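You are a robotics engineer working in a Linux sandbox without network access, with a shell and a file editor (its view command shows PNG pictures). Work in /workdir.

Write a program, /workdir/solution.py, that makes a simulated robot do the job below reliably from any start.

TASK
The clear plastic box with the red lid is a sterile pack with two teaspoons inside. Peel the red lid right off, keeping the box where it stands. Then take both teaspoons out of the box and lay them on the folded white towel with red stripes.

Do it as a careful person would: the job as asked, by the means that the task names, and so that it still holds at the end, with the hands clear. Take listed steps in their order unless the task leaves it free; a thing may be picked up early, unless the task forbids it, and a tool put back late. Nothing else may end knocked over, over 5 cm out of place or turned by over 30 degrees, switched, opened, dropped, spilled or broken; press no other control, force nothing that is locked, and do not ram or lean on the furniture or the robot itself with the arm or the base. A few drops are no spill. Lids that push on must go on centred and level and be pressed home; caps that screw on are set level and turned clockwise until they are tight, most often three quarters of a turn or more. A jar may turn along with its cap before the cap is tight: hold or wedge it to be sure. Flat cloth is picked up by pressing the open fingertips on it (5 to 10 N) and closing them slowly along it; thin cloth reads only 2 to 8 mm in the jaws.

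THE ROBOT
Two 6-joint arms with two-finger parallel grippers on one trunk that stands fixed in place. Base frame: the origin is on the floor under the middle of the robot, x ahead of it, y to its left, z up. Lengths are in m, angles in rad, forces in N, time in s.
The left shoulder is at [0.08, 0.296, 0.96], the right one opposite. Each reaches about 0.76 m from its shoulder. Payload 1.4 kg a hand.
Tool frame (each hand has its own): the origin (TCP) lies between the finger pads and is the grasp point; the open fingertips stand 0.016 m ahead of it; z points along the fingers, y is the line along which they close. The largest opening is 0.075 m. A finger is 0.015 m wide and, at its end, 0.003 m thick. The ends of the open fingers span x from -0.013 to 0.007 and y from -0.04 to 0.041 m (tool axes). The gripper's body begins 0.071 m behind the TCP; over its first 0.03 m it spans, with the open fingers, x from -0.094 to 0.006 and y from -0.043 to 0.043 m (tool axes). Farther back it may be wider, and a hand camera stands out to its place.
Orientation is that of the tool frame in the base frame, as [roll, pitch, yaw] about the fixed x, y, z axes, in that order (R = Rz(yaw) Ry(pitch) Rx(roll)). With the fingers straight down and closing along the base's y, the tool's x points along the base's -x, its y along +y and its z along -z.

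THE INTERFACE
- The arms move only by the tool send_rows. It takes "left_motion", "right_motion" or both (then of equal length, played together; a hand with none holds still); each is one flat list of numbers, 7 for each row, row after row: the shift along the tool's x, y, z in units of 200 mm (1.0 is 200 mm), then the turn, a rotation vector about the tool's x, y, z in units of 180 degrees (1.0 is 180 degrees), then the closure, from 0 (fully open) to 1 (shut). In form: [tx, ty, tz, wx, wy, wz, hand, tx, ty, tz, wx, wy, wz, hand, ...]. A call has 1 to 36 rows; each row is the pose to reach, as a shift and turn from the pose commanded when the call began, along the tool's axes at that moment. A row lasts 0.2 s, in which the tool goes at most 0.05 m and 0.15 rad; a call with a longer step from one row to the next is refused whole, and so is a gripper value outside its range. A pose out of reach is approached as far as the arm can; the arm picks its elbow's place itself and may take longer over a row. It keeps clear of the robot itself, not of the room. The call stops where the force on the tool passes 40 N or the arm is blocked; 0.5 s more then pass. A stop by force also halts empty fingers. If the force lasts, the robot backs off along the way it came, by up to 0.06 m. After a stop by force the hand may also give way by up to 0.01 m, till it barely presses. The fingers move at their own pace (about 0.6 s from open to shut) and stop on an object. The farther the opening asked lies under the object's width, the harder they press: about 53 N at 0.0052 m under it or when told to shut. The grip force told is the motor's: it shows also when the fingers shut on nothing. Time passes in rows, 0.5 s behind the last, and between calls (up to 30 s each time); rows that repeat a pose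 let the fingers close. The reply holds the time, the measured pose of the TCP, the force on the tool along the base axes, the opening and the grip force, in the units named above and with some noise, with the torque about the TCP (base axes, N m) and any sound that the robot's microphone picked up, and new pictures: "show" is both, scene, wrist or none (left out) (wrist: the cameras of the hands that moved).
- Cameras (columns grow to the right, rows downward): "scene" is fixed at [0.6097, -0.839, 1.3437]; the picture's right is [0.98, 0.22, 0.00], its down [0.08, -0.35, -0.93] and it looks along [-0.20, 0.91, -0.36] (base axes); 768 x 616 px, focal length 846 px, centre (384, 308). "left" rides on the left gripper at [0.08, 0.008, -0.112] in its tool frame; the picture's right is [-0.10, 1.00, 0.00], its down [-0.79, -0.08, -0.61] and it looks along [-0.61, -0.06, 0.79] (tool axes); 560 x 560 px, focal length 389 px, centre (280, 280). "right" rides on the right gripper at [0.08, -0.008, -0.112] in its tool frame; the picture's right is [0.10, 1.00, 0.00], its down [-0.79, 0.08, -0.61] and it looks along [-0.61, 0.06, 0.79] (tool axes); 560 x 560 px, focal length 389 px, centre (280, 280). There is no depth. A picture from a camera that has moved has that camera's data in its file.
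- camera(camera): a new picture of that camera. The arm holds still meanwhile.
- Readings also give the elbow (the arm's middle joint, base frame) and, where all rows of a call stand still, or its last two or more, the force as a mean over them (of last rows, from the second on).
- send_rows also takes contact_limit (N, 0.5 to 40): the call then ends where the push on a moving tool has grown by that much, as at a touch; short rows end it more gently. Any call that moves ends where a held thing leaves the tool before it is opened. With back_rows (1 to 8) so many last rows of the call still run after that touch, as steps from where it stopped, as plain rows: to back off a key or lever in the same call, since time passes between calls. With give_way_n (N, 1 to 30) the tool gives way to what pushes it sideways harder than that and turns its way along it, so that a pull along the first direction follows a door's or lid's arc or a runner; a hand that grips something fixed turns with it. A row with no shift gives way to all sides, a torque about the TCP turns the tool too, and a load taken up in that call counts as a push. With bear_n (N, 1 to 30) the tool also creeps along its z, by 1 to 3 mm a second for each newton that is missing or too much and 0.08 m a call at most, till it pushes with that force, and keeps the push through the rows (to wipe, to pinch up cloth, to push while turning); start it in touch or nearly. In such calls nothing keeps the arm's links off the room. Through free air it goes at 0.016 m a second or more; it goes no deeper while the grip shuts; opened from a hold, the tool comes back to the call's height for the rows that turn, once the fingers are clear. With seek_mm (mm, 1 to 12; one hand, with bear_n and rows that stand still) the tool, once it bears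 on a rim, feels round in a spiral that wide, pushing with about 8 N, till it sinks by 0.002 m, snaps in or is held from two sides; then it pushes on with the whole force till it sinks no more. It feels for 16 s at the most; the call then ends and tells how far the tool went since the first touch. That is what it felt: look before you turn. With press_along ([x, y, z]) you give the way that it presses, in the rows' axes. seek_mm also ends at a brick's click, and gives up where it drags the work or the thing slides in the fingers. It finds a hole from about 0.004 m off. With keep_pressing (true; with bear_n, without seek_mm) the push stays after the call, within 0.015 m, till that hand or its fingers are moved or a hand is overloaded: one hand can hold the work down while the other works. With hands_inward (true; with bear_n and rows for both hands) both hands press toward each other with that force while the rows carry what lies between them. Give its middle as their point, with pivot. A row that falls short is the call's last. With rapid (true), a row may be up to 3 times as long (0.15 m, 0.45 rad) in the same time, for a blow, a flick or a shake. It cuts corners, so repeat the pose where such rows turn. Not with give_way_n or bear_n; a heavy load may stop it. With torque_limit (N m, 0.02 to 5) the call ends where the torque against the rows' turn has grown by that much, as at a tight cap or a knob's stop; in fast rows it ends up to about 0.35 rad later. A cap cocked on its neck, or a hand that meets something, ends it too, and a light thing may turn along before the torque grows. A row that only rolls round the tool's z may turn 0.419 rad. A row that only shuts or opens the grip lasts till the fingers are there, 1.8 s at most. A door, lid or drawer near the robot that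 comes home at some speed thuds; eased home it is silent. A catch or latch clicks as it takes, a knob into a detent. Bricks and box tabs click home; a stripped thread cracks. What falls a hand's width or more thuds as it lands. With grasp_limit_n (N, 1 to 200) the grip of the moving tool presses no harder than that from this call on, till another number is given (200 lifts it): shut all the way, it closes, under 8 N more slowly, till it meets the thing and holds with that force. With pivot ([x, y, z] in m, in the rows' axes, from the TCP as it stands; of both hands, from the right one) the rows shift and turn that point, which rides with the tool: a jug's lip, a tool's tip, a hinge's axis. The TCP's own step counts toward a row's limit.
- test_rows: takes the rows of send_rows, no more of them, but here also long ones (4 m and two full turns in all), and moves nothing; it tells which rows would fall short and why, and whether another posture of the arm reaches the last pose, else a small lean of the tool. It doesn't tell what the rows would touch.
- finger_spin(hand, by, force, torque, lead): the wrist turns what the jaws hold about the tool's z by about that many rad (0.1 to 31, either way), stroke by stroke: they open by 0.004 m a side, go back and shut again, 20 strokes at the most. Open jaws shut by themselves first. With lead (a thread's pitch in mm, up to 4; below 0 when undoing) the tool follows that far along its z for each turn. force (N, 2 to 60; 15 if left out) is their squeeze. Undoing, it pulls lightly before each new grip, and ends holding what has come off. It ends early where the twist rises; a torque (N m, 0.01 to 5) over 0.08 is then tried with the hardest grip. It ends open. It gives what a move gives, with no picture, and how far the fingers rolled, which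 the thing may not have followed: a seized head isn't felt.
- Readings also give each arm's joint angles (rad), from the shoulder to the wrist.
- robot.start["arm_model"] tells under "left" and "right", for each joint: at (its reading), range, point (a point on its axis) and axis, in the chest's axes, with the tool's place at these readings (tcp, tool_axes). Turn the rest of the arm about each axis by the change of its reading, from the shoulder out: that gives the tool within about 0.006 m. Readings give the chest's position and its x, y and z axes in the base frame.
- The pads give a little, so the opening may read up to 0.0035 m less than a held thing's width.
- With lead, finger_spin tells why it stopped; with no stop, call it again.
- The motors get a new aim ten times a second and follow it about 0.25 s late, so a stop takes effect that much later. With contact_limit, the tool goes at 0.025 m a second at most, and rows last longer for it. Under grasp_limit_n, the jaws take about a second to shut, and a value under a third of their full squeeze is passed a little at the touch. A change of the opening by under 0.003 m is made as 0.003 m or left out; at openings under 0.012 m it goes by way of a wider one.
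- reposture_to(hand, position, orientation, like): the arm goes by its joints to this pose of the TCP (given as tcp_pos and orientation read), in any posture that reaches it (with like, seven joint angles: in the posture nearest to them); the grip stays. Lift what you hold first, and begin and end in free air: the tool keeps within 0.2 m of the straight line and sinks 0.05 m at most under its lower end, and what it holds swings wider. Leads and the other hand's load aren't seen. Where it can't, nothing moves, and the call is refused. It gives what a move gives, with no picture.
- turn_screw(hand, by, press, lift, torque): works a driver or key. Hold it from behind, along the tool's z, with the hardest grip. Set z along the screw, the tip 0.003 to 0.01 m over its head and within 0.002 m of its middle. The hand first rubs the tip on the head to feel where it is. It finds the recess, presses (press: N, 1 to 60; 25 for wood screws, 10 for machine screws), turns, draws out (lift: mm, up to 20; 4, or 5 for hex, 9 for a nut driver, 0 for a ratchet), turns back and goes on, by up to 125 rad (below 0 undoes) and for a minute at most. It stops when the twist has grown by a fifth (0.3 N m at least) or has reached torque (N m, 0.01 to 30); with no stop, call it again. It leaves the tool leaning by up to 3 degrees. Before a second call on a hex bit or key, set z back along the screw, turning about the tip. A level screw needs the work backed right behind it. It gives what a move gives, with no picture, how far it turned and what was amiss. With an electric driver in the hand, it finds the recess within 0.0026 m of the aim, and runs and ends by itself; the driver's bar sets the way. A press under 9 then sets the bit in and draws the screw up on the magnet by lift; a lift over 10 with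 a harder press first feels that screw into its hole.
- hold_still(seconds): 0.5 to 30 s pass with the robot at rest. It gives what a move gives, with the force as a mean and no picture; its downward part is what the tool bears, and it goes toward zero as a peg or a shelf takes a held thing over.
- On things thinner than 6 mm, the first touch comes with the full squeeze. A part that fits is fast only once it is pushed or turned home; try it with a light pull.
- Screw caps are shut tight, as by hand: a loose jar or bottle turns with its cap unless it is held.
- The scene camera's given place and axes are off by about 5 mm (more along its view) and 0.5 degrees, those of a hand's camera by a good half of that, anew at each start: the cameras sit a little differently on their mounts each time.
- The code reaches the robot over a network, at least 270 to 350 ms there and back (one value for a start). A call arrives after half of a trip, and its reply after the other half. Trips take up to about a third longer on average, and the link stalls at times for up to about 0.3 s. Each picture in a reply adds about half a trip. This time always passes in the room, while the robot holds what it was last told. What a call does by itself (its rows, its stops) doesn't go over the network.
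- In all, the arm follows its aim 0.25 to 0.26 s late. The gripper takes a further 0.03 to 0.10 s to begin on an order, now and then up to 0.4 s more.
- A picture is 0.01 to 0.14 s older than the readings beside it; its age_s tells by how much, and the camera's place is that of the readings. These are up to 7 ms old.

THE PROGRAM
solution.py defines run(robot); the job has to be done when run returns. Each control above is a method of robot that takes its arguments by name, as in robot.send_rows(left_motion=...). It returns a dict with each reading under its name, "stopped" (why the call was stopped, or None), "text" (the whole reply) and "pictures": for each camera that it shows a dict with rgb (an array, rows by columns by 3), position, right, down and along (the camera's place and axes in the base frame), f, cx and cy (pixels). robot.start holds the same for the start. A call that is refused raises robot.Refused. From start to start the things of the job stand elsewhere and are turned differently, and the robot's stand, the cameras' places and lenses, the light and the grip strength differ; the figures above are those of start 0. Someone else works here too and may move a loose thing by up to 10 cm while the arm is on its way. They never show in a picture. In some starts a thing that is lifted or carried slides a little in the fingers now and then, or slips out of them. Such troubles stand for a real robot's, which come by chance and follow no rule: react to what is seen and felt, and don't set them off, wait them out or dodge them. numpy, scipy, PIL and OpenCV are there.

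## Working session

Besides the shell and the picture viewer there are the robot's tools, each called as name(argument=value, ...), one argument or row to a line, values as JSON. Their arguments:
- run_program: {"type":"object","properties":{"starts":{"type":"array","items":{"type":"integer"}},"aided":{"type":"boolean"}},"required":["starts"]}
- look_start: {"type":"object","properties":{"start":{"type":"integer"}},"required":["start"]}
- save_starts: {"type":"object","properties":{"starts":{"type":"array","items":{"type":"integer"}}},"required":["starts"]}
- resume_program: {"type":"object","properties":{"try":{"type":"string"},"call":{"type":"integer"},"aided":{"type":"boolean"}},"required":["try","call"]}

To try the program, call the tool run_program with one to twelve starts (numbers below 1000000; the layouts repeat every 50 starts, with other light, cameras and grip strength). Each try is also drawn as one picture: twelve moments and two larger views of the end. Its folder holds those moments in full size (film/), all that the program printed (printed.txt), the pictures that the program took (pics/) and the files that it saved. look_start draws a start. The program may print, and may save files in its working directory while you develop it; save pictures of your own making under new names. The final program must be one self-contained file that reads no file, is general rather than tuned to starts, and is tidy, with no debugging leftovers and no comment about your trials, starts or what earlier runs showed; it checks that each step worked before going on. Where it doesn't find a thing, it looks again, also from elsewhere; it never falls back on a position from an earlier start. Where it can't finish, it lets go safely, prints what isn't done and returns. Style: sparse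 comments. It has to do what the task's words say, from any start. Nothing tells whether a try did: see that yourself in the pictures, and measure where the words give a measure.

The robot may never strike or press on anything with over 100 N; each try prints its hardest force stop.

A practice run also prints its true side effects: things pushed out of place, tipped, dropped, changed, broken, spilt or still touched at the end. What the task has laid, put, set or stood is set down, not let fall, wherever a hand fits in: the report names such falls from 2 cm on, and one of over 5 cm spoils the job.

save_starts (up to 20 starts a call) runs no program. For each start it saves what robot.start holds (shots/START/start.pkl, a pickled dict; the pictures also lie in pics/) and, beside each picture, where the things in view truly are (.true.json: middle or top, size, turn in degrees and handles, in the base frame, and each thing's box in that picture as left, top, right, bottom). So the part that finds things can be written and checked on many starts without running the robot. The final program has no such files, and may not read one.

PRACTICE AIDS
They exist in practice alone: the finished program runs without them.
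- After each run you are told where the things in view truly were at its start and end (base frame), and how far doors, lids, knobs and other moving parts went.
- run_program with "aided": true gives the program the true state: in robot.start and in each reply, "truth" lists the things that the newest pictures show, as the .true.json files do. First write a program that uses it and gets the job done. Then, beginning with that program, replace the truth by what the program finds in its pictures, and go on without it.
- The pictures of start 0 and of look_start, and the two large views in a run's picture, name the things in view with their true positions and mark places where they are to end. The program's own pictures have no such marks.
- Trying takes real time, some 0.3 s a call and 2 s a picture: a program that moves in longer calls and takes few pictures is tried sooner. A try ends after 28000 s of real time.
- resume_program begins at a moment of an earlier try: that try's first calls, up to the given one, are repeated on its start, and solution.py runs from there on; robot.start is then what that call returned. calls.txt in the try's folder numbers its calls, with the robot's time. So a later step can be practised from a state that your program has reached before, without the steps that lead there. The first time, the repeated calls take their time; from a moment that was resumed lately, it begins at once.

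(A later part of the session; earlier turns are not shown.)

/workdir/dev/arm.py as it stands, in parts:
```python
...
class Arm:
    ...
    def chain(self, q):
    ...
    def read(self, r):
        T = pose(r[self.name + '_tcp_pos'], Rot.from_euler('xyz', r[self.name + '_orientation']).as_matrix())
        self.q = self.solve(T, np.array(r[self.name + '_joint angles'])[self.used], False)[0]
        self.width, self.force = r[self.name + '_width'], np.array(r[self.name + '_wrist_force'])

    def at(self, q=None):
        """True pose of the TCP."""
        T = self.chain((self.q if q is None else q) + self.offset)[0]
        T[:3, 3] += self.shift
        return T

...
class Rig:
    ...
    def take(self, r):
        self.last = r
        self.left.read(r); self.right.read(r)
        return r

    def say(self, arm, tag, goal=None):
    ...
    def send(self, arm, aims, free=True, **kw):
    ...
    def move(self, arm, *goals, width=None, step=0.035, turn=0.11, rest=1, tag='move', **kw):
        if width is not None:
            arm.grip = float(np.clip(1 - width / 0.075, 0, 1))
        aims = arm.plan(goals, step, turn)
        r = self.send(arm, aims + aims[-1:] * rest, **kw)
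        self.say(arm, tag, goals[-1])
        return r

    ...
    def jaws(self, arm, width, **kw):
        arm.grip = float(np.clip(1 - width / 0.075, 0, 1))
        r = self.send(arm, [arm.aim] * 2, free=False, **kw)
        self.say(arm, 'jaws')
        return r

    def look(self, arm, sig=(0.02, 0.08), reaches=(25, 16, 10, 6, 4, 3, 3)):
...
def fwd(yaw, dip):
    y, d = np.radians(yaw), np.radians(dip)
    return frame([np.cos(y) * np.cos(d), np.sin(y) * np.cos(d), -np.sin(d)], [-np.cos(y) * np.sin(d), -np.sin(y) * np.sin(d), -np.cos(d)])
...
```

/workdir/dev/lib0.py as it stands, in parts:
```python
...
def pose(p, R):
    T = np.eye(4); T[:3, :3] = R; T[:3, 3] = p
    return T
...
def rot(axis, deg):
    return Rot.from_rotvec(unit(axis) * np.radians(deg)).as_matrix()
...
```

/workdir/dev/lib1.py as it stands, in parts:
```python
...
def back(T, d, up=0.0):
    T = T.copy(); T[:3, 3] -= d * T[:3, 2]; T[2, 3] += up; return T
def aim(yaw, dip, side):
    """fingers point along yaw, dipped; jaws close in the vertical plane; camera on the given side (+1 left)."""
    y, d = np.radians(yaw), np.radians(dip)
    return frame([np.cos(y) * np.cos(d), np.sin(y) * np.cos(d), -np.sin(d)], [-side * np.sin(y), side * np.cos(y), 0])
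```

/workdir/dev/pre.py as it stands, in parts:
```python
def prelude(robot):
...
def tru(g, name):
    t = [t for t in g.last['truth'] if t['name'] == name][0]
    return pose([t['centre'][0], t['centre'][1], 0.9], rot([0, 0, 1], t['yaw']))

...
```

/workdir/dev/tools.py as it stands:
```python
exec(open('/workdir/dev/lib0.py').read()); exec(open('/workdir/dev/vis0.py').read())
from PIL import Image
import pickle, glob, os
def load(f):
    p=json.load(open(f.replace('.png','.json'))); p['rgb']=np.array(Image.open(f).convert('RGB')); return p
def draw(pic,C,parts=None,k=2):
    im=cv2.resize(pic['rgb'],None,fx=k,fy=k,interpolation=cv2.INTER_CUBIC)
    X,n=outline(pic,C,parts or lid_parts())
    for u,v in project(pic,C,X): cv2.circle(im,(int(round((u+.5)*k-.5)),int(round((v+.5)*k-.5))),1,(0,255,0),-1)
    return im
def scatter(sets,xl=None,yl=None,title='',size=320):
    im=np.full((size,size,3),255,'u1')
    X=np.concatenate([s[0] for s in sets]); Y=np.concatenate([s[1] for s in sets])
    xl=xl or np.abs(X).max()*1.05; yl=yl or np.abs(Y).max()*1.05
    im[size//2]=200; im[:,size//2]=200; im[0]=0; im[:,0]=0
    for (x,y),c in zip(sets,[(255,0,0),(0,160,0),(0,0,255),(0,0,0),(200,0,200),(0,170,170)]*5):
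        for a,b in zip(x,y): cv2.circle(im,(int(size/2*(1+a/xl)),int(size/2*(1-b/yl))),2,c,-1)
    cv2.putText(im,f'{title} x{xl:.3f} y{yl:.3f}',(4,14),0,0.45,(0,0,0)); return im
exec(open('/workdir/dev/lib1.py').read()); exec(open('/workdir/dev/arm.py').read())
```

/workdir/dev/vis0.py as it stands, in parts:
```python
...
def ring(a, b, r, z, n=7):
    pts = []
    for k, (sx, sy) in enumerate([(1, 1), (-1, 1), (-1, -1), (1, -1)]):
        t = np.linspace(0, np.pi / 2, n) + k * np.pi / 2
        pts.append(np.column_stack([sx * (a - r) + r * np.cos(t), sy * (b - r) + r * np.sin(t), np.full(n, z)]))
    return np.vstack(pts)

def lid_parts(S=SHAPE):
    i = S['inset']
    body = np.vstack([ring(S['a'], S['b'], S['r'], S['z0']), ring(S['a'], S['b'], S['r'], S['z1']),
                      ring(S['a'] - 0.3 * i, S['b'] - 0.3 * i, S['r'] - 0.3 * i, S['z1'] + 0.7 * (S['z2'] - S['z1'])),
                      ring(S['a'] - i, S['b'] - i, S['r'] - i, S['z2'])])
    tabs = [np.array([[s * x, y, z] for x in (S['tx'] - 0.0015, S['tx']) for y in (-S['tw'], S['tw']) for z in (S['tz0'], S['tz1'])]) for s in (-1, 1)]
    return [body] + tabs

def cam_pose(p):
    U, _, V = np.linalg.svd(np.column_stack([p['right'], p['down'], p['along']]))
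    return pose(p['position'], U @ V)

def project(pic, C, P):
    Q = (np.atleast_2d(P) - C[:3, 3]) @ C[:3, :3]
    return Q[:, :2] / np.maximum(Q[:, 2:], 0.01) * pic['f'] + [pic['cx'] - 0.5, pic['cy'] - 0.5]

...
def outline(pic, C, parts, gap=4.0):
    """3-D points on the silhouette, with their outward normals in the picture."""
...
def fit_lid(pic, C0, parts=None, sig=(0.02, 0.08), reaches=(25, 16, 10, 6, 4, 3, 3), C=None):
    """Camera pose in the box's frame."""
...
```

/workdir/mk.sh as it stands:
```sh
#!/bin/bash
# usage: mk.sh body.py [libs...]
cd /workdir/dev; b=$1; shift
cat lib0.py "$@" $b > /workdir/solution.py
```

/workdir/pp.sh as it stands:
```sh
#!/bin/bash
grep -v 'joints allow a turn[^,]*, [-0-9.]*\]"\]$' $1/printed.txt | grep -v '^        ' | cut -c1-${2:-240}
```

run_program(
  starts=[0],
  aided=true,
)

```text
start 0: the program ran to its end; ended at 111 s after 77 calls; force stops 0; side effects: food box is still touched; picture: runs/012_start0/film.png
truly, at the start (base frame, m): food box middle [0.5, 0.08, 0.93], turned 0.0 degrees; teaspoon middle [0.5, 0.092, 0.912], turned 1.0 degrees; folded tea towel middle [0.527, -0.12, 0.908], turned 149.0 degrees; teaspoon middle [0.5, 0.068, 0.911], turned 1.0 degrees; lid middle [0.5, 0.08, 0.959], turned 0.0 degrees; cutlery drawer middle [0.573, 0.356, 0.726], slid to 0.0 (shut 0.0, open 0.42); mug middle [0.67, 0.265, 0.947], turned -150.0 degrees; mug middle [0.68, 0.14, 0.947], turned 160.0 degrees; crockery cupboard door middle [0.377, -0.232, 0.475], turned to 0.0 degrees (shut 0.0, open 100.0)
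truly, at the end (base frame, m): food box middle [0.508, 0.086, 0.93], turned -2.0 degrees; teaspoon middle [0.508, 0.098, 0.911], turned -2.0 degrees; folded tea towel middle [0.527, -0.12, 0.908], turned 149.0 degrees; teaspoon middle [0.507, 0.073, 0.911], turned -1.0 degrees; lid middle [0.508, 0.086, 0.959], turned -2.0 degrees; mug middle [0.68, 0.14, 0.947], turned 160.0 degrees; mug middle [0.67, 0.265, 0.947], turned -150.0 degrees; dish cloth middle [0.785, -0.085, 0.906], its own corners [[0.692, -0.228, 0.903], [0.698, -0.228, 0.909], [0.73, 0.072, 0.909], [0.727, 0.071, 0.903]], 52% lying open; side plate middle [0.72, 0.435, 0.91], turned -90.0 degrees
truly, parts that move: cutlery drawer slides from 0 (shut) to 420 (open) mm: 0 at the start, 0 to 0 on the way, 0 at the end; crockery cupboard door turns from 0 (shut) to 100 (open) degrees: 0 at the start, 0 to 0 on the way, 0 at the end
5 -0.7] w=0.0751 g=0.0 
      T: food box [0.504, 0.084, 0.93] y-2 t0; teaspoon [0.505, 0.096, 0.911] y-1 t18; teaspoon [0.504, 0.071, 0.911] y0 t18; lid [0.504, 0.084, 0.959] y-2 t0
[80.2] settle left p=[-66.1   8.7   5.9] err=[0.8 0.4 0.4] lead=[-1.5  3.3  1.5] F=[ 0.9 -2.1 -2. ] w=0.0751 g=0.0 
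      T: food box [0.505, 0.085, 0.93] y-2 t0; teaspoon [0.506, 0.097, 0.911] y-1 t18; teaspoon [0.505, 0.072, 0.911] y-1 t18; lid [0.505, 0.085, 0.959] y-2 t0
[84.1] settle left p=[-64.3   7.1   3.6] err=[-0.3 -1.1 -1.9] lead=[-0.9  2.1  2.6] F=[ 0.3  0.4 -1.7] w=0.0751 g=0.0 
      T: food box [0.506, 0.085, 0.93] y-2 t0; teaspoon [0.507, 0.098, 0.911] y-2 t18; teaspoon [0.506, 0.073, 0.911] y-1 t18; lid [0.506, 0.085, 0.959] y-2 t0
[87.0] move left p=[-72.3   4.1   3.3] err=[ 1.7 -1.7 -2.2] lead=[ 0.4  1.1 -0.2] F=[-1.7  0.9 -0.1] w=0.0751 g=0.1 
      T: food box [0.506, 0.085, 0.93] y-2 t0; teaspoon [0.507, 0.098, 0.911] y-2 t18; teaspoon [0.506, 0.073, 0.911] y-1 t19; lid [0.506, 0.085, 0.959] y-2 t0
[90.9] settle left p=[-71.    5.5   5.7] err=[ 0.  -0.2  0.2] lead=[-0.2 -0.3  5.7] F=[ 0.4 -0.6 -1.1] w=0.0751 g=0.1 
[94.7] settle left p=[-67.8   6.1   3.7] err=[ 0.2  0.5 -1.8] lead=[-0.9  1.8  3.4] F=[ 1.  -1.9 -1.9] w=0.0751 g=0.1 
[98.5] settle left p=[-65.1   5.1   4.4] err=[-0.1 -0.4 -1.1] lead=[-0.7  1.7  2.3] F=[ 0.9 -0.9 -0.3] w=0.0751 g=0.1 
[102.3] settle left p=[-63.6   4.9   3.4] err=[-1.6 -0.5 -2.1] lead=[-1.5  2.6  0.5] F=[ 0.8 -0.3 -2.3] w=0.0751 g=0.0 
      T: food box [0.506, 0.085, 0.93] y-3 t0; teaspoon [0.507, 0.098, 0.911] y-2 t18; teaspoon [0.506, 0.073, 0.911] y-1 t19; lid [0.506, 0.085, 0.959] y-3 t0
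[106.1] settle left p=[-59.6   5.3   4.4] err=[-0.5  0.1 -1.1] lead=[-0.6  3.   4.5] F=[ 1.2 -1.1 -1.4] w=0.0751 g=0.0 
[110.0] settle left p=[-56.9   2.8   3.9] err=[-0.8 -2.4 -1.6] lead=[-0.2  3.7  4.2] F=[-0.2 -0.2 -1.5] w=0.0751 g=0.0 
      T: food box [0.508, 0.086, 0.93] y-2 t0; teaspoon [0.508, 0.098, 0.911] y-2 t18; teaspoon [0.507, 0.073, 0.911] y-1 t18; lid [0.508, 0.086, 0.959] y-2 t0
y=0.0 tip=[-0.0513 -0.0017  0.0028] z=[ 0.9986 -0.0023 -0.0529] y=[0.0024 1.     0.001 ] F=[ 1.2 -1.1 -2.3]
y=0.002 tip=[-0.0506 -0.0018  0.0027] z=[ 0.9985  0.0151 -0.0531] y=[-0.0151  0.9999  0.001 ] F=[ 0.9 -2.6 -2.3]
y=0.004 tip=[-0.0543 -0.0001  0.0027] z=[ 0.9984  0.0168 -0.0543] y=[-0.0166  0.9999  0.0042] F=[ 0.3  0.4 -1.7]
y=-0.002 tip=[-0.0487 -0.0056  0.003 ] z=[ 0.9985 -0.0084 -0.055 ] y=[ 0.0082  1.     -0.0026] F=[-0.2 -0.2 -1.5]
```

```bash
cd /workdir && ./pp.sh runs/012_start0 170 | sed -n 24,70p | sed 's/; teaspoon.*//'
```

```text
[24.6] move left p=[-108.9   -1.4   14.3] err=[ 1.1 -1.4 -1.7] lead=[-1.9  3.8 -3.1] F=[-1.2 -1.   2.8] w=0.0751 g=0.2 
[27.1] move left p=[-78.3  -1.9   7.2] err=[ 1.7 -1.9  1.7] lead=[ 0.3  1.2 -4.1] F=[-1.2  1.5  1.4] w=0.0751 g=0.1 
[30.9] settle left p=[-77.3  -0.9   5.5] err=[-0.3 -0.9 -0. ] lead=[-2.3  1.3  0.7] F=[ 1.4 -2.  -2.2] w=0.0751 g=0.0 
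[34.7] settle left p=[-73.7  -0.4   4.2] err=[ 0.3 -0.4 -1.3] lead=[-1.4  2.1  1.7] F=[ 0.5 -2.3 -2.6] w=0.0751 g=0.1 
[38.5] settle left p=[-71.4  -1.3   6.2] err=[-0.4 -1.3  0.7] lead=[-1.8  2.5 -1.4] F=[-0.4  0.   0.9] w=0.0751 g=0.1 
      T: food box [0.5, 0.08, 0.93] y0 t0
[42.3] settle left p=[-67.6  -0.9   6.1] err=[ 0.4 -0.9  0.6] lead=[-1.4  6.9 -1.5] F=[ 0.4 -2.3  0.1] w=0.0751 g=0.1 
      T: food box [0.5, 0.08, 0.93] y0 t0
[46.1] settle left p=[-65.3  -0.6   3.7] err=[-0.3 -0.6 -1.8] lead=[-1.4  5.6  1.4] F=[ 1.2 -1.1 -2.3] w=0.0751 g=0.0 
      T: food box [0.502, 0.081, 0.93] y0 t0
[49.2] move left p=[-75.7   1.5   6.3] err=[ 2.3 -1.5  0.8] lead=[-0.   0.7 -2.3] F=[-1.5  0.9  1.2] w=0.0751 g=0.1 
[50.5] settle left p=[-75.3   2.5   5.1] err=[-0.3 -0.5 -0.4] lead=[0.7 0.7 0.8] F=[-2.7  0.7 -0.7] w=0.0751 g=0.0 
[54.3] settle left p=[-70.9   1.9   5.5] err=[ 1.1 -1.1  0. ] lead=[-2.3  3.2 -2. ] F=[ 0.6 -0.9  0.2] w=0.0751 g=0.1 
[58.1] settle left p=[-68.8   2.6   4.2] err=[ 0.2 -0.4 -1.3] lead=[-2.   2.6 -1.5] F=[ 1.4 -1.4 -2. ] w=0.0751 g=0.1 
      T: food box [0.503, 0.082, 0.93] y-1 t0
[61.9] settle left p=[-65.3   1.6   6.7] err=[ 0.7 -1.4  1.2] lead=[-1.8  5.4 -0.5] F=[ 1.  -0.4  2.2] w=0.0751 g=0.1 
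      T: food box [0.503, 0.083, 0.93] y-1 t0
[65.7] settle left p=[-62.6   2.1   3.5] err=[ 0.4 -0.9 -2. ] lead=[-2.1  6.   2.2] F=[ 0.9 -2.6 -2.3] w=0.0751 g=0.1 
      T: food box [0.504, 0.083, 0.93] y-1 t0
[68.9] move left p=[-74.3   6.5   5.5] err=[ 1.6 -1.9  0. ] lead=[ 0.7  1.  -1.1] F=[-2.3  0.7  0.1] w=0.0751 g=0.1 
      T: food box [0.504, 0.084, 0.93] y-2 t0
[72.7] settle left p=[-73.8   8.3   3.7] err=[-0.9 -0.  -1.8] lead=[-1.8  0.2  2.9] F=[-1.1  0.5  0.6] w=0.0751 g=0.1 
[76.5] settle left p=[-70.4   8.5   4.6] err=[-0.5  0.2 -0.9] lead=[-1.3  0.9  1.7] F=[ 1.  -0.5 -0.7] w=0.0751 g=0.0 
      T: food box [0.504, 0.084, 0.93] y-2 t0
[80.2] settle left p=[-66.1   8.7   5.9] err=[0.8 0.4 0.4] lead=[-1.5  3.3  1.5] F=[ 0.9 -2.1 -2. ] w=0.0751 g=0.0 
      T: food box [0.505, 0.085, 0.93] y-2 t0
[84.1] settle left p=[-64.3   7.1   3.6] err=[-0.3 -1.1 -1.9] lead=[-0.9  2.1  2.6] F=[ 0.3  0.4 -1.7] w=0.0751 g=0.0 
      T: food box [0.506, 0.085, 0.93] y-2 t0
[87.0] move left p=[-72.3   4.1   3.3] err=[ 1.7 -1.7 -2.2] lead=[ 0.4  1.1 -0.2] F=[-1.7  0.9 -0.1] w=0.0751 g=0.1 
      T: food box [0.506, 0.085, 0.93] y-2 t0
[90.9] settle left p=[-71.    5.5   5.7] err=[ 0.  -0.2  0.2] lead=[-0.2 -0.3  5.7] F=[ 0.4 -0.6 -1.1] w=0.0751 g=0.1 
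[94.7] settle left p=[-67.8   6.1   3.7] err=[ 0.2  0.5 -1.8] lead=[-0.9  1.8  3.4] F=[ 1.  -1.9 -1.9] w=0.0751 g=0.1 
[98.5] settle left p=[-65.1   5.1   4.4] err=[-0.1 -0.4 -1.1] lead=[-0.7  1.7  2.3] F=[ 0.9 -0.9 -0.3] w=0.0751 g=0.1 
[102.3] settle left p=[-63.6   4.9   3.4] err=[-1.6 -0.5 -2.1] lead=[-1.5  2.6  0.5] F=[ 0.8 -0.3 -2.3] w=0.0751 g=0.0 
      T: food box [0.506, 0.085, 0.93] y-3 t0
[106.1] settle left p=[-59.6   5.3   4.4] err=[-0.5  0.1 -1.1] lead=[-0.6  3.   4.5] F=[ 1.2 -1.1 -1.4] w=0.0751 g=0.0 
[110.0] settle left p=[-56.9   2.8   3.9] err=[-0.8 -2.4 -1.6] lead=[-0.2  3.7  4.2] F=[-0.2 -0.2 -1.5] w=0.0751 g=0.0 
      T: food box [0.508, 0.086, 0.93] y-2 t0
y=0.0 tip=[-0.0513 -0.0017  0.0028] z=[ 0.9986 -0.0023 -0.0529] y=[0.0024 1.     0.001 ] F=[ 1.2 -1.1 -2.3]
y=0.002 tip=[-0.0506 -0.0018  0.0027] z=[ 0.9985  0.0151 -0.0531] y=[-0.0151  0.9999  0.001 ] F=[ 0.9 -2.6 -2.3]
y=0.004 tip=[-0.0543 -0.0001  0.0027] z=[ 0.9984  0.0168 -0.0543] y=[-0.0166  0.9999  0.0042] F=[ 0.3  0.4 -1.7]
y=-0.002 tip=[-0.0487 -0.0056  0.003 ] z=[ 0.9985 -0.0084 -0.055 ] y=[ 0.0082  1.     -0.0026] F=[-0.2 -0.2 -1.5]
```

```bash
cd /workdir && ls runs/012_start0/pics/*_right.png | tail -5; cat > dev/v1.py <<'EOF'
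exec(open('/workdir/dev/tools.py').read())
fs=sorted(glob.glob('/workdir/runs/012_start0/pics/*_right.png'))[-4:]
Bs=[(0.502,0.081,0),(0.504,0.083,-1),(0.506,0.085,-2),(0.508,0.086,-2)]
tips=[(-0.0513,-0.0017),(-0.0506,-0.0018),(-0.0543,-0.0001),(-0.0487,-0.0056)]
ims=[]
for f,b,t in zip(fs,Bs,tips):
    p=load(f); B=pose([b[0],b[1],0.9],rot([0,0,1],b[2]))
    C0=np.linalg.inv(B)@cam_pose(p)
    C,q,m=fit_lid(p,C0,reaches=(40,25,16,10,6,4,3,3)); print(q,m,C[:3,3])
    k=6; im=cv2.resize(p['rgb'],None,fx=k,fy=k,interpolation=cv2.INTER_CUBIC)
    def dot(P,c):
        for u,v in project(p,C,P): cv2.circle(im,(int(round((u+.5)*k-.5)),int(round((v+.5)*k-.5))),2,c,-1)
    dot(outline(p,C,lid_parts())[0],(0,255,0))
    dot(ring(0.0715,0.036,0.0174,0.0,12),(0,0,255))
    dot(np.array([[t[0],t[1]-0.0375-d,z] for z in np.linspace(0,0.011,12) for d in (0,0.003)]),(255,255,0))
    u,v=project(p,C,np.array([[-0.06,-0.04,0.025]]))[0]
    im=im[max(0,int((v-75)*k)):int((v+75)*k),int((u-75)*k):int((u+75)*k)]
    ims.append(np.rot90(im))
Image.fromarray(np.hstack([ims[0],ims[3]])).save('/workdir/pics/m.png')
EOF
python3 dev/v1.py
```

```text
runs/012_start0/pics/006_right.png
runs/012_start0/pics/036_right.png
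runs/012_start0/pics/054_right.png
runs/012_start0/pics/072_right.png
runs/012_start0/pics/096_right.png
0.8717948717948718 0.11607086466972175 [-0.1484 -0.228   0.0991]
0.8717948717948718 0.11519321141881611 [-0.1462 -0.2334  0.0993]
0.8823529411764706 0.13610311414577275 [-0.1445 -0.2374  0.0992]
0.8609271523178808 0.16768880786014712 [-0.1464 -0.2386  0.0994]
```

View /workdir/pics/m.png

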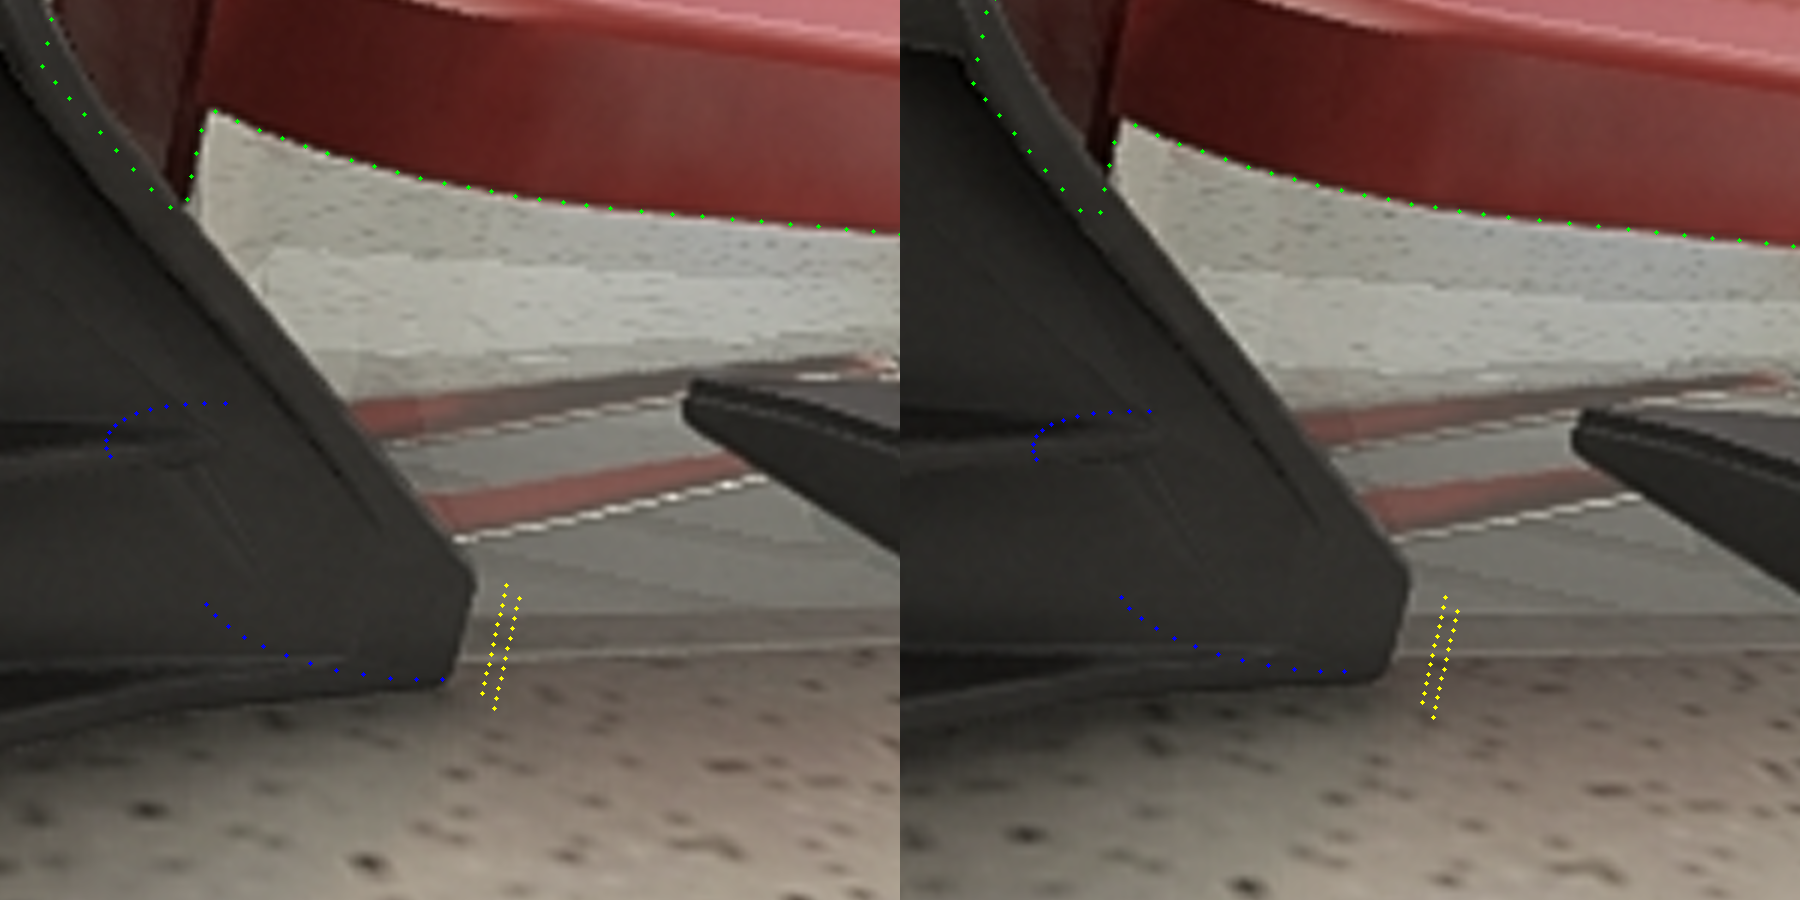

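```bash
cd /workdir && cat >> dev/pre.py <<'EOF'

KP = np.array([80, 80, 80, 10, 10, 10.])
def load_aim(a, q, force, point):
    T, J = a.chain(q + a.offset); r = point - a.at(q)[:3, 3]
    return q + J.T @ np.r_[force, np.cross(r, force)] / KP
EOF
cat > dev/e7.py <<'EOF'

def run(robot):
    g, L, R, B = prelude(robot)
    g.move(L, B @ pose((-0.125, -0.004, 0.04), fwd(0, 10)), show='wrist')
    g.move(L, B @ pose((-0.11, -0.005, 0.016), fwd(0, 5)), step=0.01, show='wrist')
    g.move(L, B @ pose((-0.11, -0.006, 0.006), fwd(0, 3)), step=0.01, show='wrist')
    for x in (-0.085, -0.07, -0.064, -0.06, -0.057):
        g.move(L, B @ pose((x, -0.006, 0.005), fwd(0, 3)), step=0.004)
        robot.camera(camera='right')
        if tru(g, 'food box')[0, 3] - B[0, 3] > 0.0015: break
    g.jaws(L, 0.0, grasp_limit_n=15)
    robot.camera(camera='right')
    if L.width < 0.05: return
    g.jaws(L, 0.0, grasp_limit_n=200)
    B = g.B = tru(g, 'food box')
    Rm = aim(80, 15, 1); G = pose(np.array([-0.045, -0.0425, 0.058]) - 0.016 * Rm[:, 2], Rm)
    g.move(R, B @ back(G, 0.03, 0.003), width=0.045, show='wrist')
    g.look(R, sig=(0.004, 0.02), reaches=(8, 5, 3, 3))
    g.move(R, B @ back(G, 0.015), B @ G, step=0.006, show='wrist')
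    g.jaws(R, 0.0, show='wrist')
    qL, qR, P = L.q.copy(), R.q.copy(), (B @ [-0.045, -0.04, 0.055, 1])[:3]
    for f in (3, 6, 9, 12, 15, 18, 21):
        g.send(L, [load_aim(L, qL, np.array([0, 0, -f - 5.]), P)] * 2, free=False); g.say(L, 'press')
        r = g.send(R, [load_aim(R, qR, np.array([0, 0, f]), P)] * 2, free=False, show='wrist'); g.say(R, f'pull {f}')
        if 'pop' in r['text']: break
EOF
./mk.sh e7.py vis0.py lib1.py arm.py pre.py
```

```text
(no output)
```

run_program(
  starts=[0],
  aided=true,
)

```text
start 0: the program ran to its end; ended at 38 s after 18 calls; force stops 0; side effects: food box is still touched; picture: runs/013_start0/film.png
truly, at the start (base frame, m): food box middle [0.5, 0.08, 0.93], turned 0.0 degrees; teaspoon middle [0.5, 0.092, 0.912], turned 1.0 degrees; folded tea towel middle [0.527, -0.12, 0.908], turned 149.0 degrees; teaspoon middle [0.5, 0.068, 0.911], turned 1.0 degrees; lid middle [0.5, 0.08, 0.959], turned 0.0 degrees; cutlery drawer middle [0.573, 0.356, 0.726], slid to 0.0 (shut 0.0, open 0.42); mug middle [0.67, 0.265, 0.947], turned -150.0 degrees; mug middle [0.68, 0.14, 0.947], turned 160.0 degrees; crockery cupboard door middle [0.377, -0.232, 0.475], turned to 0.0 degrees (shut 0.0, open 100.0)
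truly, at the end (base frame, m): food box middle [0.523, 0.073, 0.93], turned 9.0 degrees; teaspoon middle [0.521, 0.086, 0.911], turned 9.0 degrees; folded tea towel middle [0.527, -0.12, 0.908], turned 149.0 degrees; teaspoon middle [0.525, 0.061, 0.911], turned 10.0 degrees; lid middle [0.523, 0.073, 0.959], turned 9.0 degrees; mug middle [0.68, 0.14, 0.947], turned 160.0 degrees; mug middle [0.67, 0.265, 0.947], turned -150.0 degrees; dish cloth middle [0.785, -0.085, 0.906], its own corners [[0.692, -0.228, 0.903], [0.698, -0.228, 0.909], [0.73, 0.072, 0.909], [0.727, 0.071, 0.903]], 52% lying open
truly, parts that move: cutlery drawer slides from 0 (shut) to 420 (open) mm: 0 at the start, 0 to 0 on the way, 0 at the end; crockery cupboard door turns from 0 (shut) to 100 (open) degrees: 0 at the start, 0 to 0 on the way, 0 at the end
 1.7] w=0.0751 g=0.1 
mount [ 0.0742 -0.0057 -0.1049] 0.6083957 4.756270128162669
    look q=0.88 m=0.09 change=[0.9 3.3 1.7] [-0.1  0.3  0.1] offset=[ 0.1  0.8 -0.2  2.2  1.7  0.5] [4.7 3.4 2.3]
[12.7] move right p=[-49.6 -99.4  90.8] err=[0.4 0.6 0.8] lead=[-3.8  0.6 -6.4] F=[-0.6 -0.4  1.6] w=0.0751 g=0.2 
mount [ 0.075  -0.0047 -0.1086] 0.80598956 1.2666620249725895
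    look q=0.84 m=0.08 change=[ 1.1 -1.7  0.1] [0.1 0.  0.2] offset=[-0.1  0.9 -0.3  2.2  1.4  0.4] [5.6 2.7 2.2]
[14.5] move right p=[ -72.3 -120.2   75.3] err=[ 2.7 -0.2  0.3] lead=[-0.  -0.7 -0.6] F=[-3.9  0.4 -1.6] w=0.0305 g=0.0 
[17.0] move left p=[-132.    30.4  151.3] err=[-2.   0.4  1.3] lead=[ 0.6  0.5 -0.8] F=[ 0.6  0.6 -0.5] w=0.0751 g=0.1 
mount [ 0.0752  0.0105 -0.1109] 0.85612434 1.04816671760139
    look q=0.97 m=0.08 change=[-7.2 -8.7  6.5] [-3.8 -2.3  2.9] offset=[ 0.9 -1.2  0.2 -2.2  0.7  4.2] [-9.3  0.6 -3.9]
[19.0] move left p=[-110.     0.   120.4] err=[0.  0.  0.4] lead=[-0.3 -0.7 -6. ] F=[-0.3  1.8 -0.9] w=0.0751 g=0.1 
mount [ 0.0725  0.0123 -0.1021] 0.53325665 5.337232144193678
    look q=0.82 m=0.12 change=[ 0.1  1.  -2.2] [ 0.1 -0.1  0.2] offset=[ 0.8 -1.2  0.5 -2.5  0.9  4.2] [-9.6  1.1 -4.8]
[21.0] move left p=[-120.2   -0.5  120.3] err=[-0.2 -0.5  0.3] lead=[-1.5  1.8  0.3] F=[ 3.  -3.1  1.2] w=0.0751 g=0.1 
mount [ 0.0723  0.0118 -0.1004] 0.601168 4.226255313799356
    look q=0.85 m=0.13 change=[-0.3 -0.6  0.8] [0.5 0.  0.3] offset=[ 0.9 -1.1  0.3 -2.   1.4  4.2] [-9.7 -0.5 -4.1]
[23.0] move left p=[-123.4   -4.2   41. ] err=[ 1.6 -0.2  1. ] lead=[-3.4  2.4 -5.8] F=[-0.2 -0.3  2.3] w=0.0751 g=0.0 
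[24.8] move left p=[-108.5   -6.7   15.9] err=[ 1.5 -1.7 -0.1] lead=[-2.1  3.9 -5.3] F=[-0.5 -1.4  2.4] w=0.0751 g=0.2 
[26.4] move left p=[-109.3   -4.2    5.2] err=[ 0.7  1.8 -0.8] lead=[-2.7  1.2 -3.5] F=[0.3 0.2 2.2] w=0.0751 g=0.0 
[29.1] move left p=[-83.5  -9.1   7.8] err=[ 1.5 -3.1  2.8] lead=[ 0.5  2.4 -5.1] F=[-2.8  0.9  1. ] w=0.0751 g=0.0 
[31.5] move left p=[-68.3  -8.3   7.4] err=[ 1.7 -2.3  2.4] lead=[ 0.8  1.1 -2.5] F=[-2.5  1.6  2.3] w=0.0751 g=0.1 
      T: food box [0.502, 0.08, 0.93] y-1 t0; teaspoon [0.502, 0.092, 0.911] y0 t21; teaspoon [0.502, 0.067, 0.911] y0 t11; lid [0.502, 0.08, 0.959] y-1 t0
[37.7] jaws left p=[-66.7  -8.7   5.5] lead=[-0.7  1.5 -0.5] F=[-0.2  0.   1.7] w=0.0 g=40.0 
      T: food box [0.523, 0.073, 0.93] y9 t0; teaspoon [0.521, 0.086, 0.911] y9 t19; teaspoon [0.525, 0.061, 0.911] y10 t18; lid [0.523, 0.073, 0.959] y9 t0
```

```bash
cd /workdir && ./pp.sh runs/013_start0 270 | sed -n 24,70p | sed 's/; teaspoon.*; lid/; lid/'
```

```text
[24.8] move left p=[-108.5   -6.7   15.9] err=[ 1.5 -1.7 -0.1] lead=[-2.1  3.9 -5.3] F=[-0.5 -1.4  2.4] w=0.0751 g=0.2 
[26.4] move left p=[-109.3   -4.2    5.2] err=[ 0.7  1.8 -0.8] lead=[-2.7  1.2 -3.5] F=[0.3 0.2 2.2] w=0.0751 g=0.0 
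[29.1] move left p=[-83.5  -9.1   7.8] err=[ 1.5 -3.1  2.8] lead=[ 0.5  2.4 -5.1] F=[-2.8  0.9  1. ] w=0.0751 g=0.0 
[31.5] move left p=[-68.3  -8.3   7.4] err=[ 1.7 -2.3  2.4] lead=[ 0.8  1.1 -2.5] F=[-2.5  1.6  2.3] w=0.0751 g=0.1 
      T: food box [0.502, 0.08, 0.93] y-1 t0; lid [0.502, 0.08, 0.959] y-1 t0
[37.7] jaws left p=[-66.7  -8.7   5.5] lead=[-0.7  1.5 -0.5] F=[-0.2  0.   1.7] w=0.0 g=40.0 
      T: food box [0.523, 0.073, 0.93] y9 t0; lid [0.523, 0.073, 0.959] y9 t0
```

```bash
cd /workdir && python3 - <<'EOF'
s=open('dev/e7.py').read()
a=s.index("    g.move(L, B @ pose((-0.125, -0.004"); b=s.index("    g.jaws(L, 0.0, grasp_limit_n=15)")
s=s[:a]+'''    Rm = fwd(-21, 5)
    H = pose(np.array([-0.056 + 0.0035, 0.0085 - 0.0045, 0.006]) - 0.016 * Rm[:, 2], Rm)
    g.move(L, B @ back(H, 0.055, 0.03), show='wrist')
    g.move(L, B @ back(H, 0.045, 0.006), step=0.01, show='wrist')
    for d in (0.02, 0.008, 0.0):
        T = back(H, d); T[2, 3] = H[2, 3]
        g.move(L, B @ T, step=0.004)
        robot.camera(camera='right')
        if tru(g, 'food box')[0, 3] - B[0, 3] > 0.0015 or np.linalg.norm(L.force) > 12: break
'''+s[b:]
open('dev/e7.py','w').write(s)
EOF
./mk.sh e7.py vis0.py lib1.py arm.py pre.py
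```

```text
(no output)
```

run_program(
  starts=[0],
  aided=true,
)

```text
start 0: the program ran to its end; ended at 68 s after 37 calls; force stops 0; side effects: food box/cap is still touched; picture: runs/014_start0/film.png
truly, at the start (base frame, m): food box middle [0.5, 0.08, 0.93], turned 0.0 degrees; teaspoon middle [0.5, 0.092, 0.912], turned 1.0 degrees; folded tea towel middle [0.527, -0.12, 0.908], turned 149.0 degrees; teaspoon middle [0.5, 0.068, 0.911], turned 1.0 degrees; lid middle [0.5, 0.08, 0.959], turned 0.0 degrees; cutlery drawer middle [0.573, 0.356, 0.726], slid to 0.0 (shut 0.0, open 0.42); mug middle [0.67, 0.265, 0.947], turned -150.0 degrees; mug middle [0.68, 0.14, 0.947], turned 160.0 degrees; crockery cupboard door middle [0.377, -0.232, 0.475], turned to 0.0 degrees (shut 0.0, open 100.0)
truly, at the end (base frame, m): food box middle [0.51, 0.072, 0.932], turned 0.0 degrees; teaspoon middle [0.51, 0.084, 0.913], turned 0.0 degrees; folded tea towel middle [0.527, -0.12, 0.908], turned 149.0 degrees; teaspoon middle [0.51, 0.059, 0.914], turned 1.0 degrees; lid middle [0.51, 0.074, 0.962], turned 0.0 degrees; mug middle [0.68, 0.14, 0.947], turned 160.0 degrees; mug middle [0.67, 0.265, 0.947], turned -150.0 degrees; dish cloth middle [0.785, -0.085, 0.906], its own corners [[0.692, -0.228, 0.903], [0.698, -0.228, 0.909], [0.73, 0.072, 0.909], [0.727, 0.071, 0.903]], 52% lying open
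truly, parts that move: cutlery drawer slides from 0 (shut) to 420 (open) mm: 0 at the start, 0 to 0 on the way, 0 at the end; crockery cupboard door turns from 0 (shut) to 100 (open) degrees: 0 at the start, 0 to 0 on the way, 0 at the end
press left p=[-71.7   9.9   3. ] lead=[0. 0. 0.] F=[-4.6  3.7  1.6] w=0.0591 g=48.1 stopped in row 6 (left hand): the arm was blocked (hand on something outside); the commanded pose is now the measured one
      T: food box [0.499, 0.082, 0.931] y1 t1; teaspoon [0.499, 0.095, 0.912] y1 t18; teaspoon [0.499, 0.069, 0.912] y2 t17; lid [0.499, 0.083, 0.96] y1 t1
[55.9] pull 12 right p=[-44.6 -56.8  65.2] lead=[-2.1  5.5 69.7] F=[ 0.4  0.1 -2.5] w=0.0165 g=53.2 
      T: food box [0.5, 0.082, 0.931] y1 t1; teaspoon [0.5, 0.094, 0.912] y1 t18; teaspoon [0.5, 0.069, 0.912] y2 t17; lid [0.5, 0.082, 0.96] y1 t1
[58.6] press left p=[-73.1  11.5   2.6] lead=[0. 0. 0.] F=[-5.8  3.7  4.7] w=0.0489 g=0.1 stopped in row 7 (left hand): the arm was blocked (hand on something outside); the commanded pose is now the measured one
      T: food box [0.504, 0.079, 0.931] y0 t2; teaspoon [0.504, 0.091, 0.912] y1 t18; teaspoon [0.504, 0.066, 0.913] y1 t16; lid [0.504, 0.08, 0.961] y0 t2
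[59.8] pull 15 right p=[-36.3 -62.8  67. ] lead=[-13.   11.7  85.3] F=[ 1.  -1.7 -4. ] w=0.0165 g=52.7 
      T: food box [0.511, 0.073, 0.932] y-1 t2; teaspoon [0.511, 0.085, 0.913] y0 t16; teaspoon [0.511, 0.059, 0.914] y1 t16; lid [0.511, 0.074, 0.961] y-1 t2
[62.5] press left p=[-76.2  10.1   2.1] lead=[0. 0. 0.] F=[-3.2  1.9  2.5] w=0.0 g=27.0 stopped in row 8 (left hand): the arm was blocked (hand on something outside); the commanded pose is now the measured one
      T: food box [0.513, 0.071, 0.932] y-1 t3; teaspoon [0.514, 0.083, 0.912] y-1 t16; teaspoon [0.513, 0.058, 0.914] y0 t15; lid [0.513, 0.072, 0.961] y-1 t3
[63.8] pull 18 right p=[-35.6 -64.   67.3] lead=[-17.1  12.7 101.9] F=[-1.3 -0.4 -3.3] w=0.0162 g=52.2 
      T: food box [0.511, 0.072, 0.932] y-1 t3; teaspoon [0.511, 0.084, 0.913] y0 t16; teaspoon [0.511, 0.059, 0.914] y1 t15; lid [0.51, 0.073, 0.961] y-1 t3
[66.3] press left p=[-76.8  10.7  11.2] lead=[0. 0. 0.] F=[-1.5  1.   1.3] w=0.0 g=27.2 stopped in row 8 (left hand): the arm was blocked (hand on something outside); the commanded pose is now the measured one
      T: food box [0.512, 0.071, 0.932] y-1 t3; teaspoon [0.512, 0.082, 0.913] y0 t16; teaspoon [0.512, 0.057, 0.914] y0 t15; lid [0.512, 0.072, 0.961] y-1 t3
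[67.6] pull 21 right p=[-36.  -63.6  68.2] lead=[-20.8  11.6 117.7] F=[ 0.5 -0.5 -2. ] w=0.0162 g=52.8 
      T: food box [0.51, 0.072, 0.932] y0 t3; teaspoon [0.51, 0.084, 0.913] y0 t16; teaspoon [0.51, 0.059, 0.914] y1 t15; lid [0.51, 0.074, 0.962] y0 t3
```

```bash
cd /workdir && ./pp.sh runs/014_start0 270 | sed -n 23,50p | sed 's/; teaspoon.*; lid/; lid/'
```

```text
[23.4] move left p=[-118.5   27.3   40.3] err=[ 0.1 -2.  -1.9] lead=[-2.2  2.6 -3. ] F=[-0.5 -1.4  4.3] w=0.0751 g=0.0 
[25.2] move left p=[-105.8   24.7   17.1] err=[ 3.4 -1.  -0.2] lead=[-0.9 -0.5  1.4] F=[-2.2 -0.3  1. ] w=0.0751 g=0.2 
[27.6] move left p=[-82.8  17.1   7.3] err=[ 3.1  0.3 -0.1] lead=[-0.4 -1.2  1. ] F=[-2.8  0.4  2.3] w=0.0751 g=0.0 
[29.8] move left p=[-71.3  13.2   9.9] err=[3.5 0.6 2.5] lead=[-1.4 -0.  -4.9] F=[-3.1  0.3  1.1] w=0.0751 g=0.0 
[31.9] move left p=[-64.9  10.1   6.5] err=[ 2.4  0.4 -0.9] lead=[-0.2 -1.  -0.3] F=[-1.8  0.7 -0.5] w=0.0751 g=0.2 
[34.5] jaws left p=[-64.6   9.1   4.9] lead=[-0.6  0.   1.3] F=[-1.4  0.8 -0.4] w=0.0645 g=14.6 
      T: food box [0.501, 0.081, 0.93] y-1 t0; lid [0.501, 0.081, 0.959] y-1 t0
[36.2] jaws left p=[-64.6   9.    4.9] lead=[-0.6  0.1  1.3] F=[-0.8 -0.3  0.3] w=0.0637 g=51.7 
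      T: food box [0.5, 0.081, 0.93] y0 t0; lid [0.5, 0.081, 0.959] y0 t0
[37.7] move right p=[-52.6 -86.1  67.1] err=[ 0.1  0.2 -5.8] lead=[-2.   0.8 -1.1] F=[ 3.4 -0.4 -0.4] w=0.0446 g=0.0 
      T: food box [0.501, 0.081, 0.93] y0 t0; lid [0.501, 0.081, 0.959] y0 t0
    look q=0.87 m=0.30 change=[-0.3 -0.1 -0.6] [ 0.2 -0.3 -0.5] offset=[-0.1  0.8 -0.   1.2  1.9  1. ] [4.  3.1 1.4]
[40.2] move right p=[-45.8 -56.8  63.2] err=[1.9 1.  1.1] lead=[ 0.3  1.6 -1.9] F=[-3.2 -2.   1.8] w=0.0446 g=0.0 
[41.9] jaws right p=[-44.9 -56.6  62.9] lead=[-0.6  1.4 -1.5] F=[-8.6 -3.6  1.9] w=0.0167 g=53.2 
      T: food box [0.501, 0.081, 0.931] y0 t0; lid [0.501, 0.081, 0.96] y0 t0
[43.7] press left p=[-65.7   8.9   1.9] lead=[-30.6  21.1 -74.5] F=[-1.4  0.8 10.6] w=0.0632 g=48.0 
      T: food box [0.501, 0.081, 0.93] y0 t0; lid [0.501, 0.081, 0.96] y0 t0
[45.0] pull 3 right p=[-44.1 -56.9  64. ] lead=[ 0.   2.3 17.1] F=[-0.2  0.1 -2.6] w=0.0167 g=52.4 
[46.9] press left p=[-65.4   8.4   4.4] lead=[0. 0. 0.] F=[ 0.5 -0.3 -0.7] w=0.0621 g=42.8 stopped in row 2 (left hand): the arm was blocked (hand on something outside); the commanded pose is now the measured one
      T: food box [0.501, 0.081, 0.931] y0 t0; lid [0.502, 0.081, 0.96] y0 t1
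[48.2] pull 6 right p=[-44.1 -56.9  64.7] lead=[-0.   3.8 34.5] F=[ 1.1  0.7 -3.4] w=0.0167 g=52.9 
      T: food box [0.501, 0.081, 0.931] y0 t1; lid [0.501, 0.081, 0.96] y0 t1
[50.7] press left p=[-68.2  10.    3.6] lead=[0. 0. 0.] F=[-2.2  0.6 -0.3] w=0.0613 g=48.3 stopped in row 5 (left hand): the arm was blocked (hand on something outside); the commanded pose is now the measured one
      T: food box [0.499, 0.082, 0.931] y0 t1; lid [0.5, 0.082, 0.96] y0 t1
[51.9] pull 9 right p=[-44.3 -57.7  65.1] lead=[-0.7  5.7 52.1] F=[-1.3  0.1 -4.2] w=0.0165 g=53.7 
      T: food box [0.5, 0.082, 0.931] y0 t1; lid [0.5, 0.082, 0.96] y0 t1
[54.7] press left p=[-71.7   9.9   3. ] lead=[0. 0. 0.] F=[-4.6  3.7  1.6] w=0.0591 g=48.1 stopped in row 6 (left hand): the arm was blocked (hand on something outside); the commanded pose is now the measured one
      T: food box [0.499, 0.082, 0.931] y1 t1; lid [0.499, 0.083, 0.96] y1 t1
```

```bash
cd /workdir && cat >> dev/pre.py <<'EOF'

def both(g, aL, aR, n=3, rest=1, **kw):
    L, R = g.left, g.right; kws = {}
    for a, goal in ((L, aL), (R, aR)):
        base = np.linalg.inv(a.chain(a.aim)[0]); rows = []
        for k in list(range(1, n + 1)) + [n] * rest:
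            D = base @ a.chain(a.aim + (goal - a.aim) * k / n)[0]
            rows += [*(D[:3, 3] / 0.2), *(Rot.from_matrix(D[:3, :3]).as_rotvec() / np.pi), a.grip]
        kws[a.name + '_motion'] = [float(v) for v in rows]
    r = g.take(g.robot.send_rows(**kws, **kw))
    L.aim, R.aim = (L.q.copy(), R.q.copy()) if r['stopped'] else (aL, aR)
    for a in (L, R): g.say(a, 'both'); print('     e', a.aim - a.q, 'q', a.q)
    return r
EOF
python3 - <<'EOF'
s=open('dev/e7.py').read()
a=s.index("    for f in (3, 6, 9")
s=s[:a]+'''    for fl, fr in ((5, 2), (7, 5), (8, 8), (8, 10), (8, 12), (8, 14), (9, 16)):
        r = both(g, load_aim(L, qL, np.array([0, 0, -fl]), P), load_aim(R, qR, np.array([0, 0, fr]), P), show='wrist')
        if 'pop' in r['text'] or r['stopped']: break
'''
open('dev/e7.py','w').write(s)
EOF
./mk.sh e7.py vis0.py lib1.py arm.py pre.py
```

```text
(no output)
```

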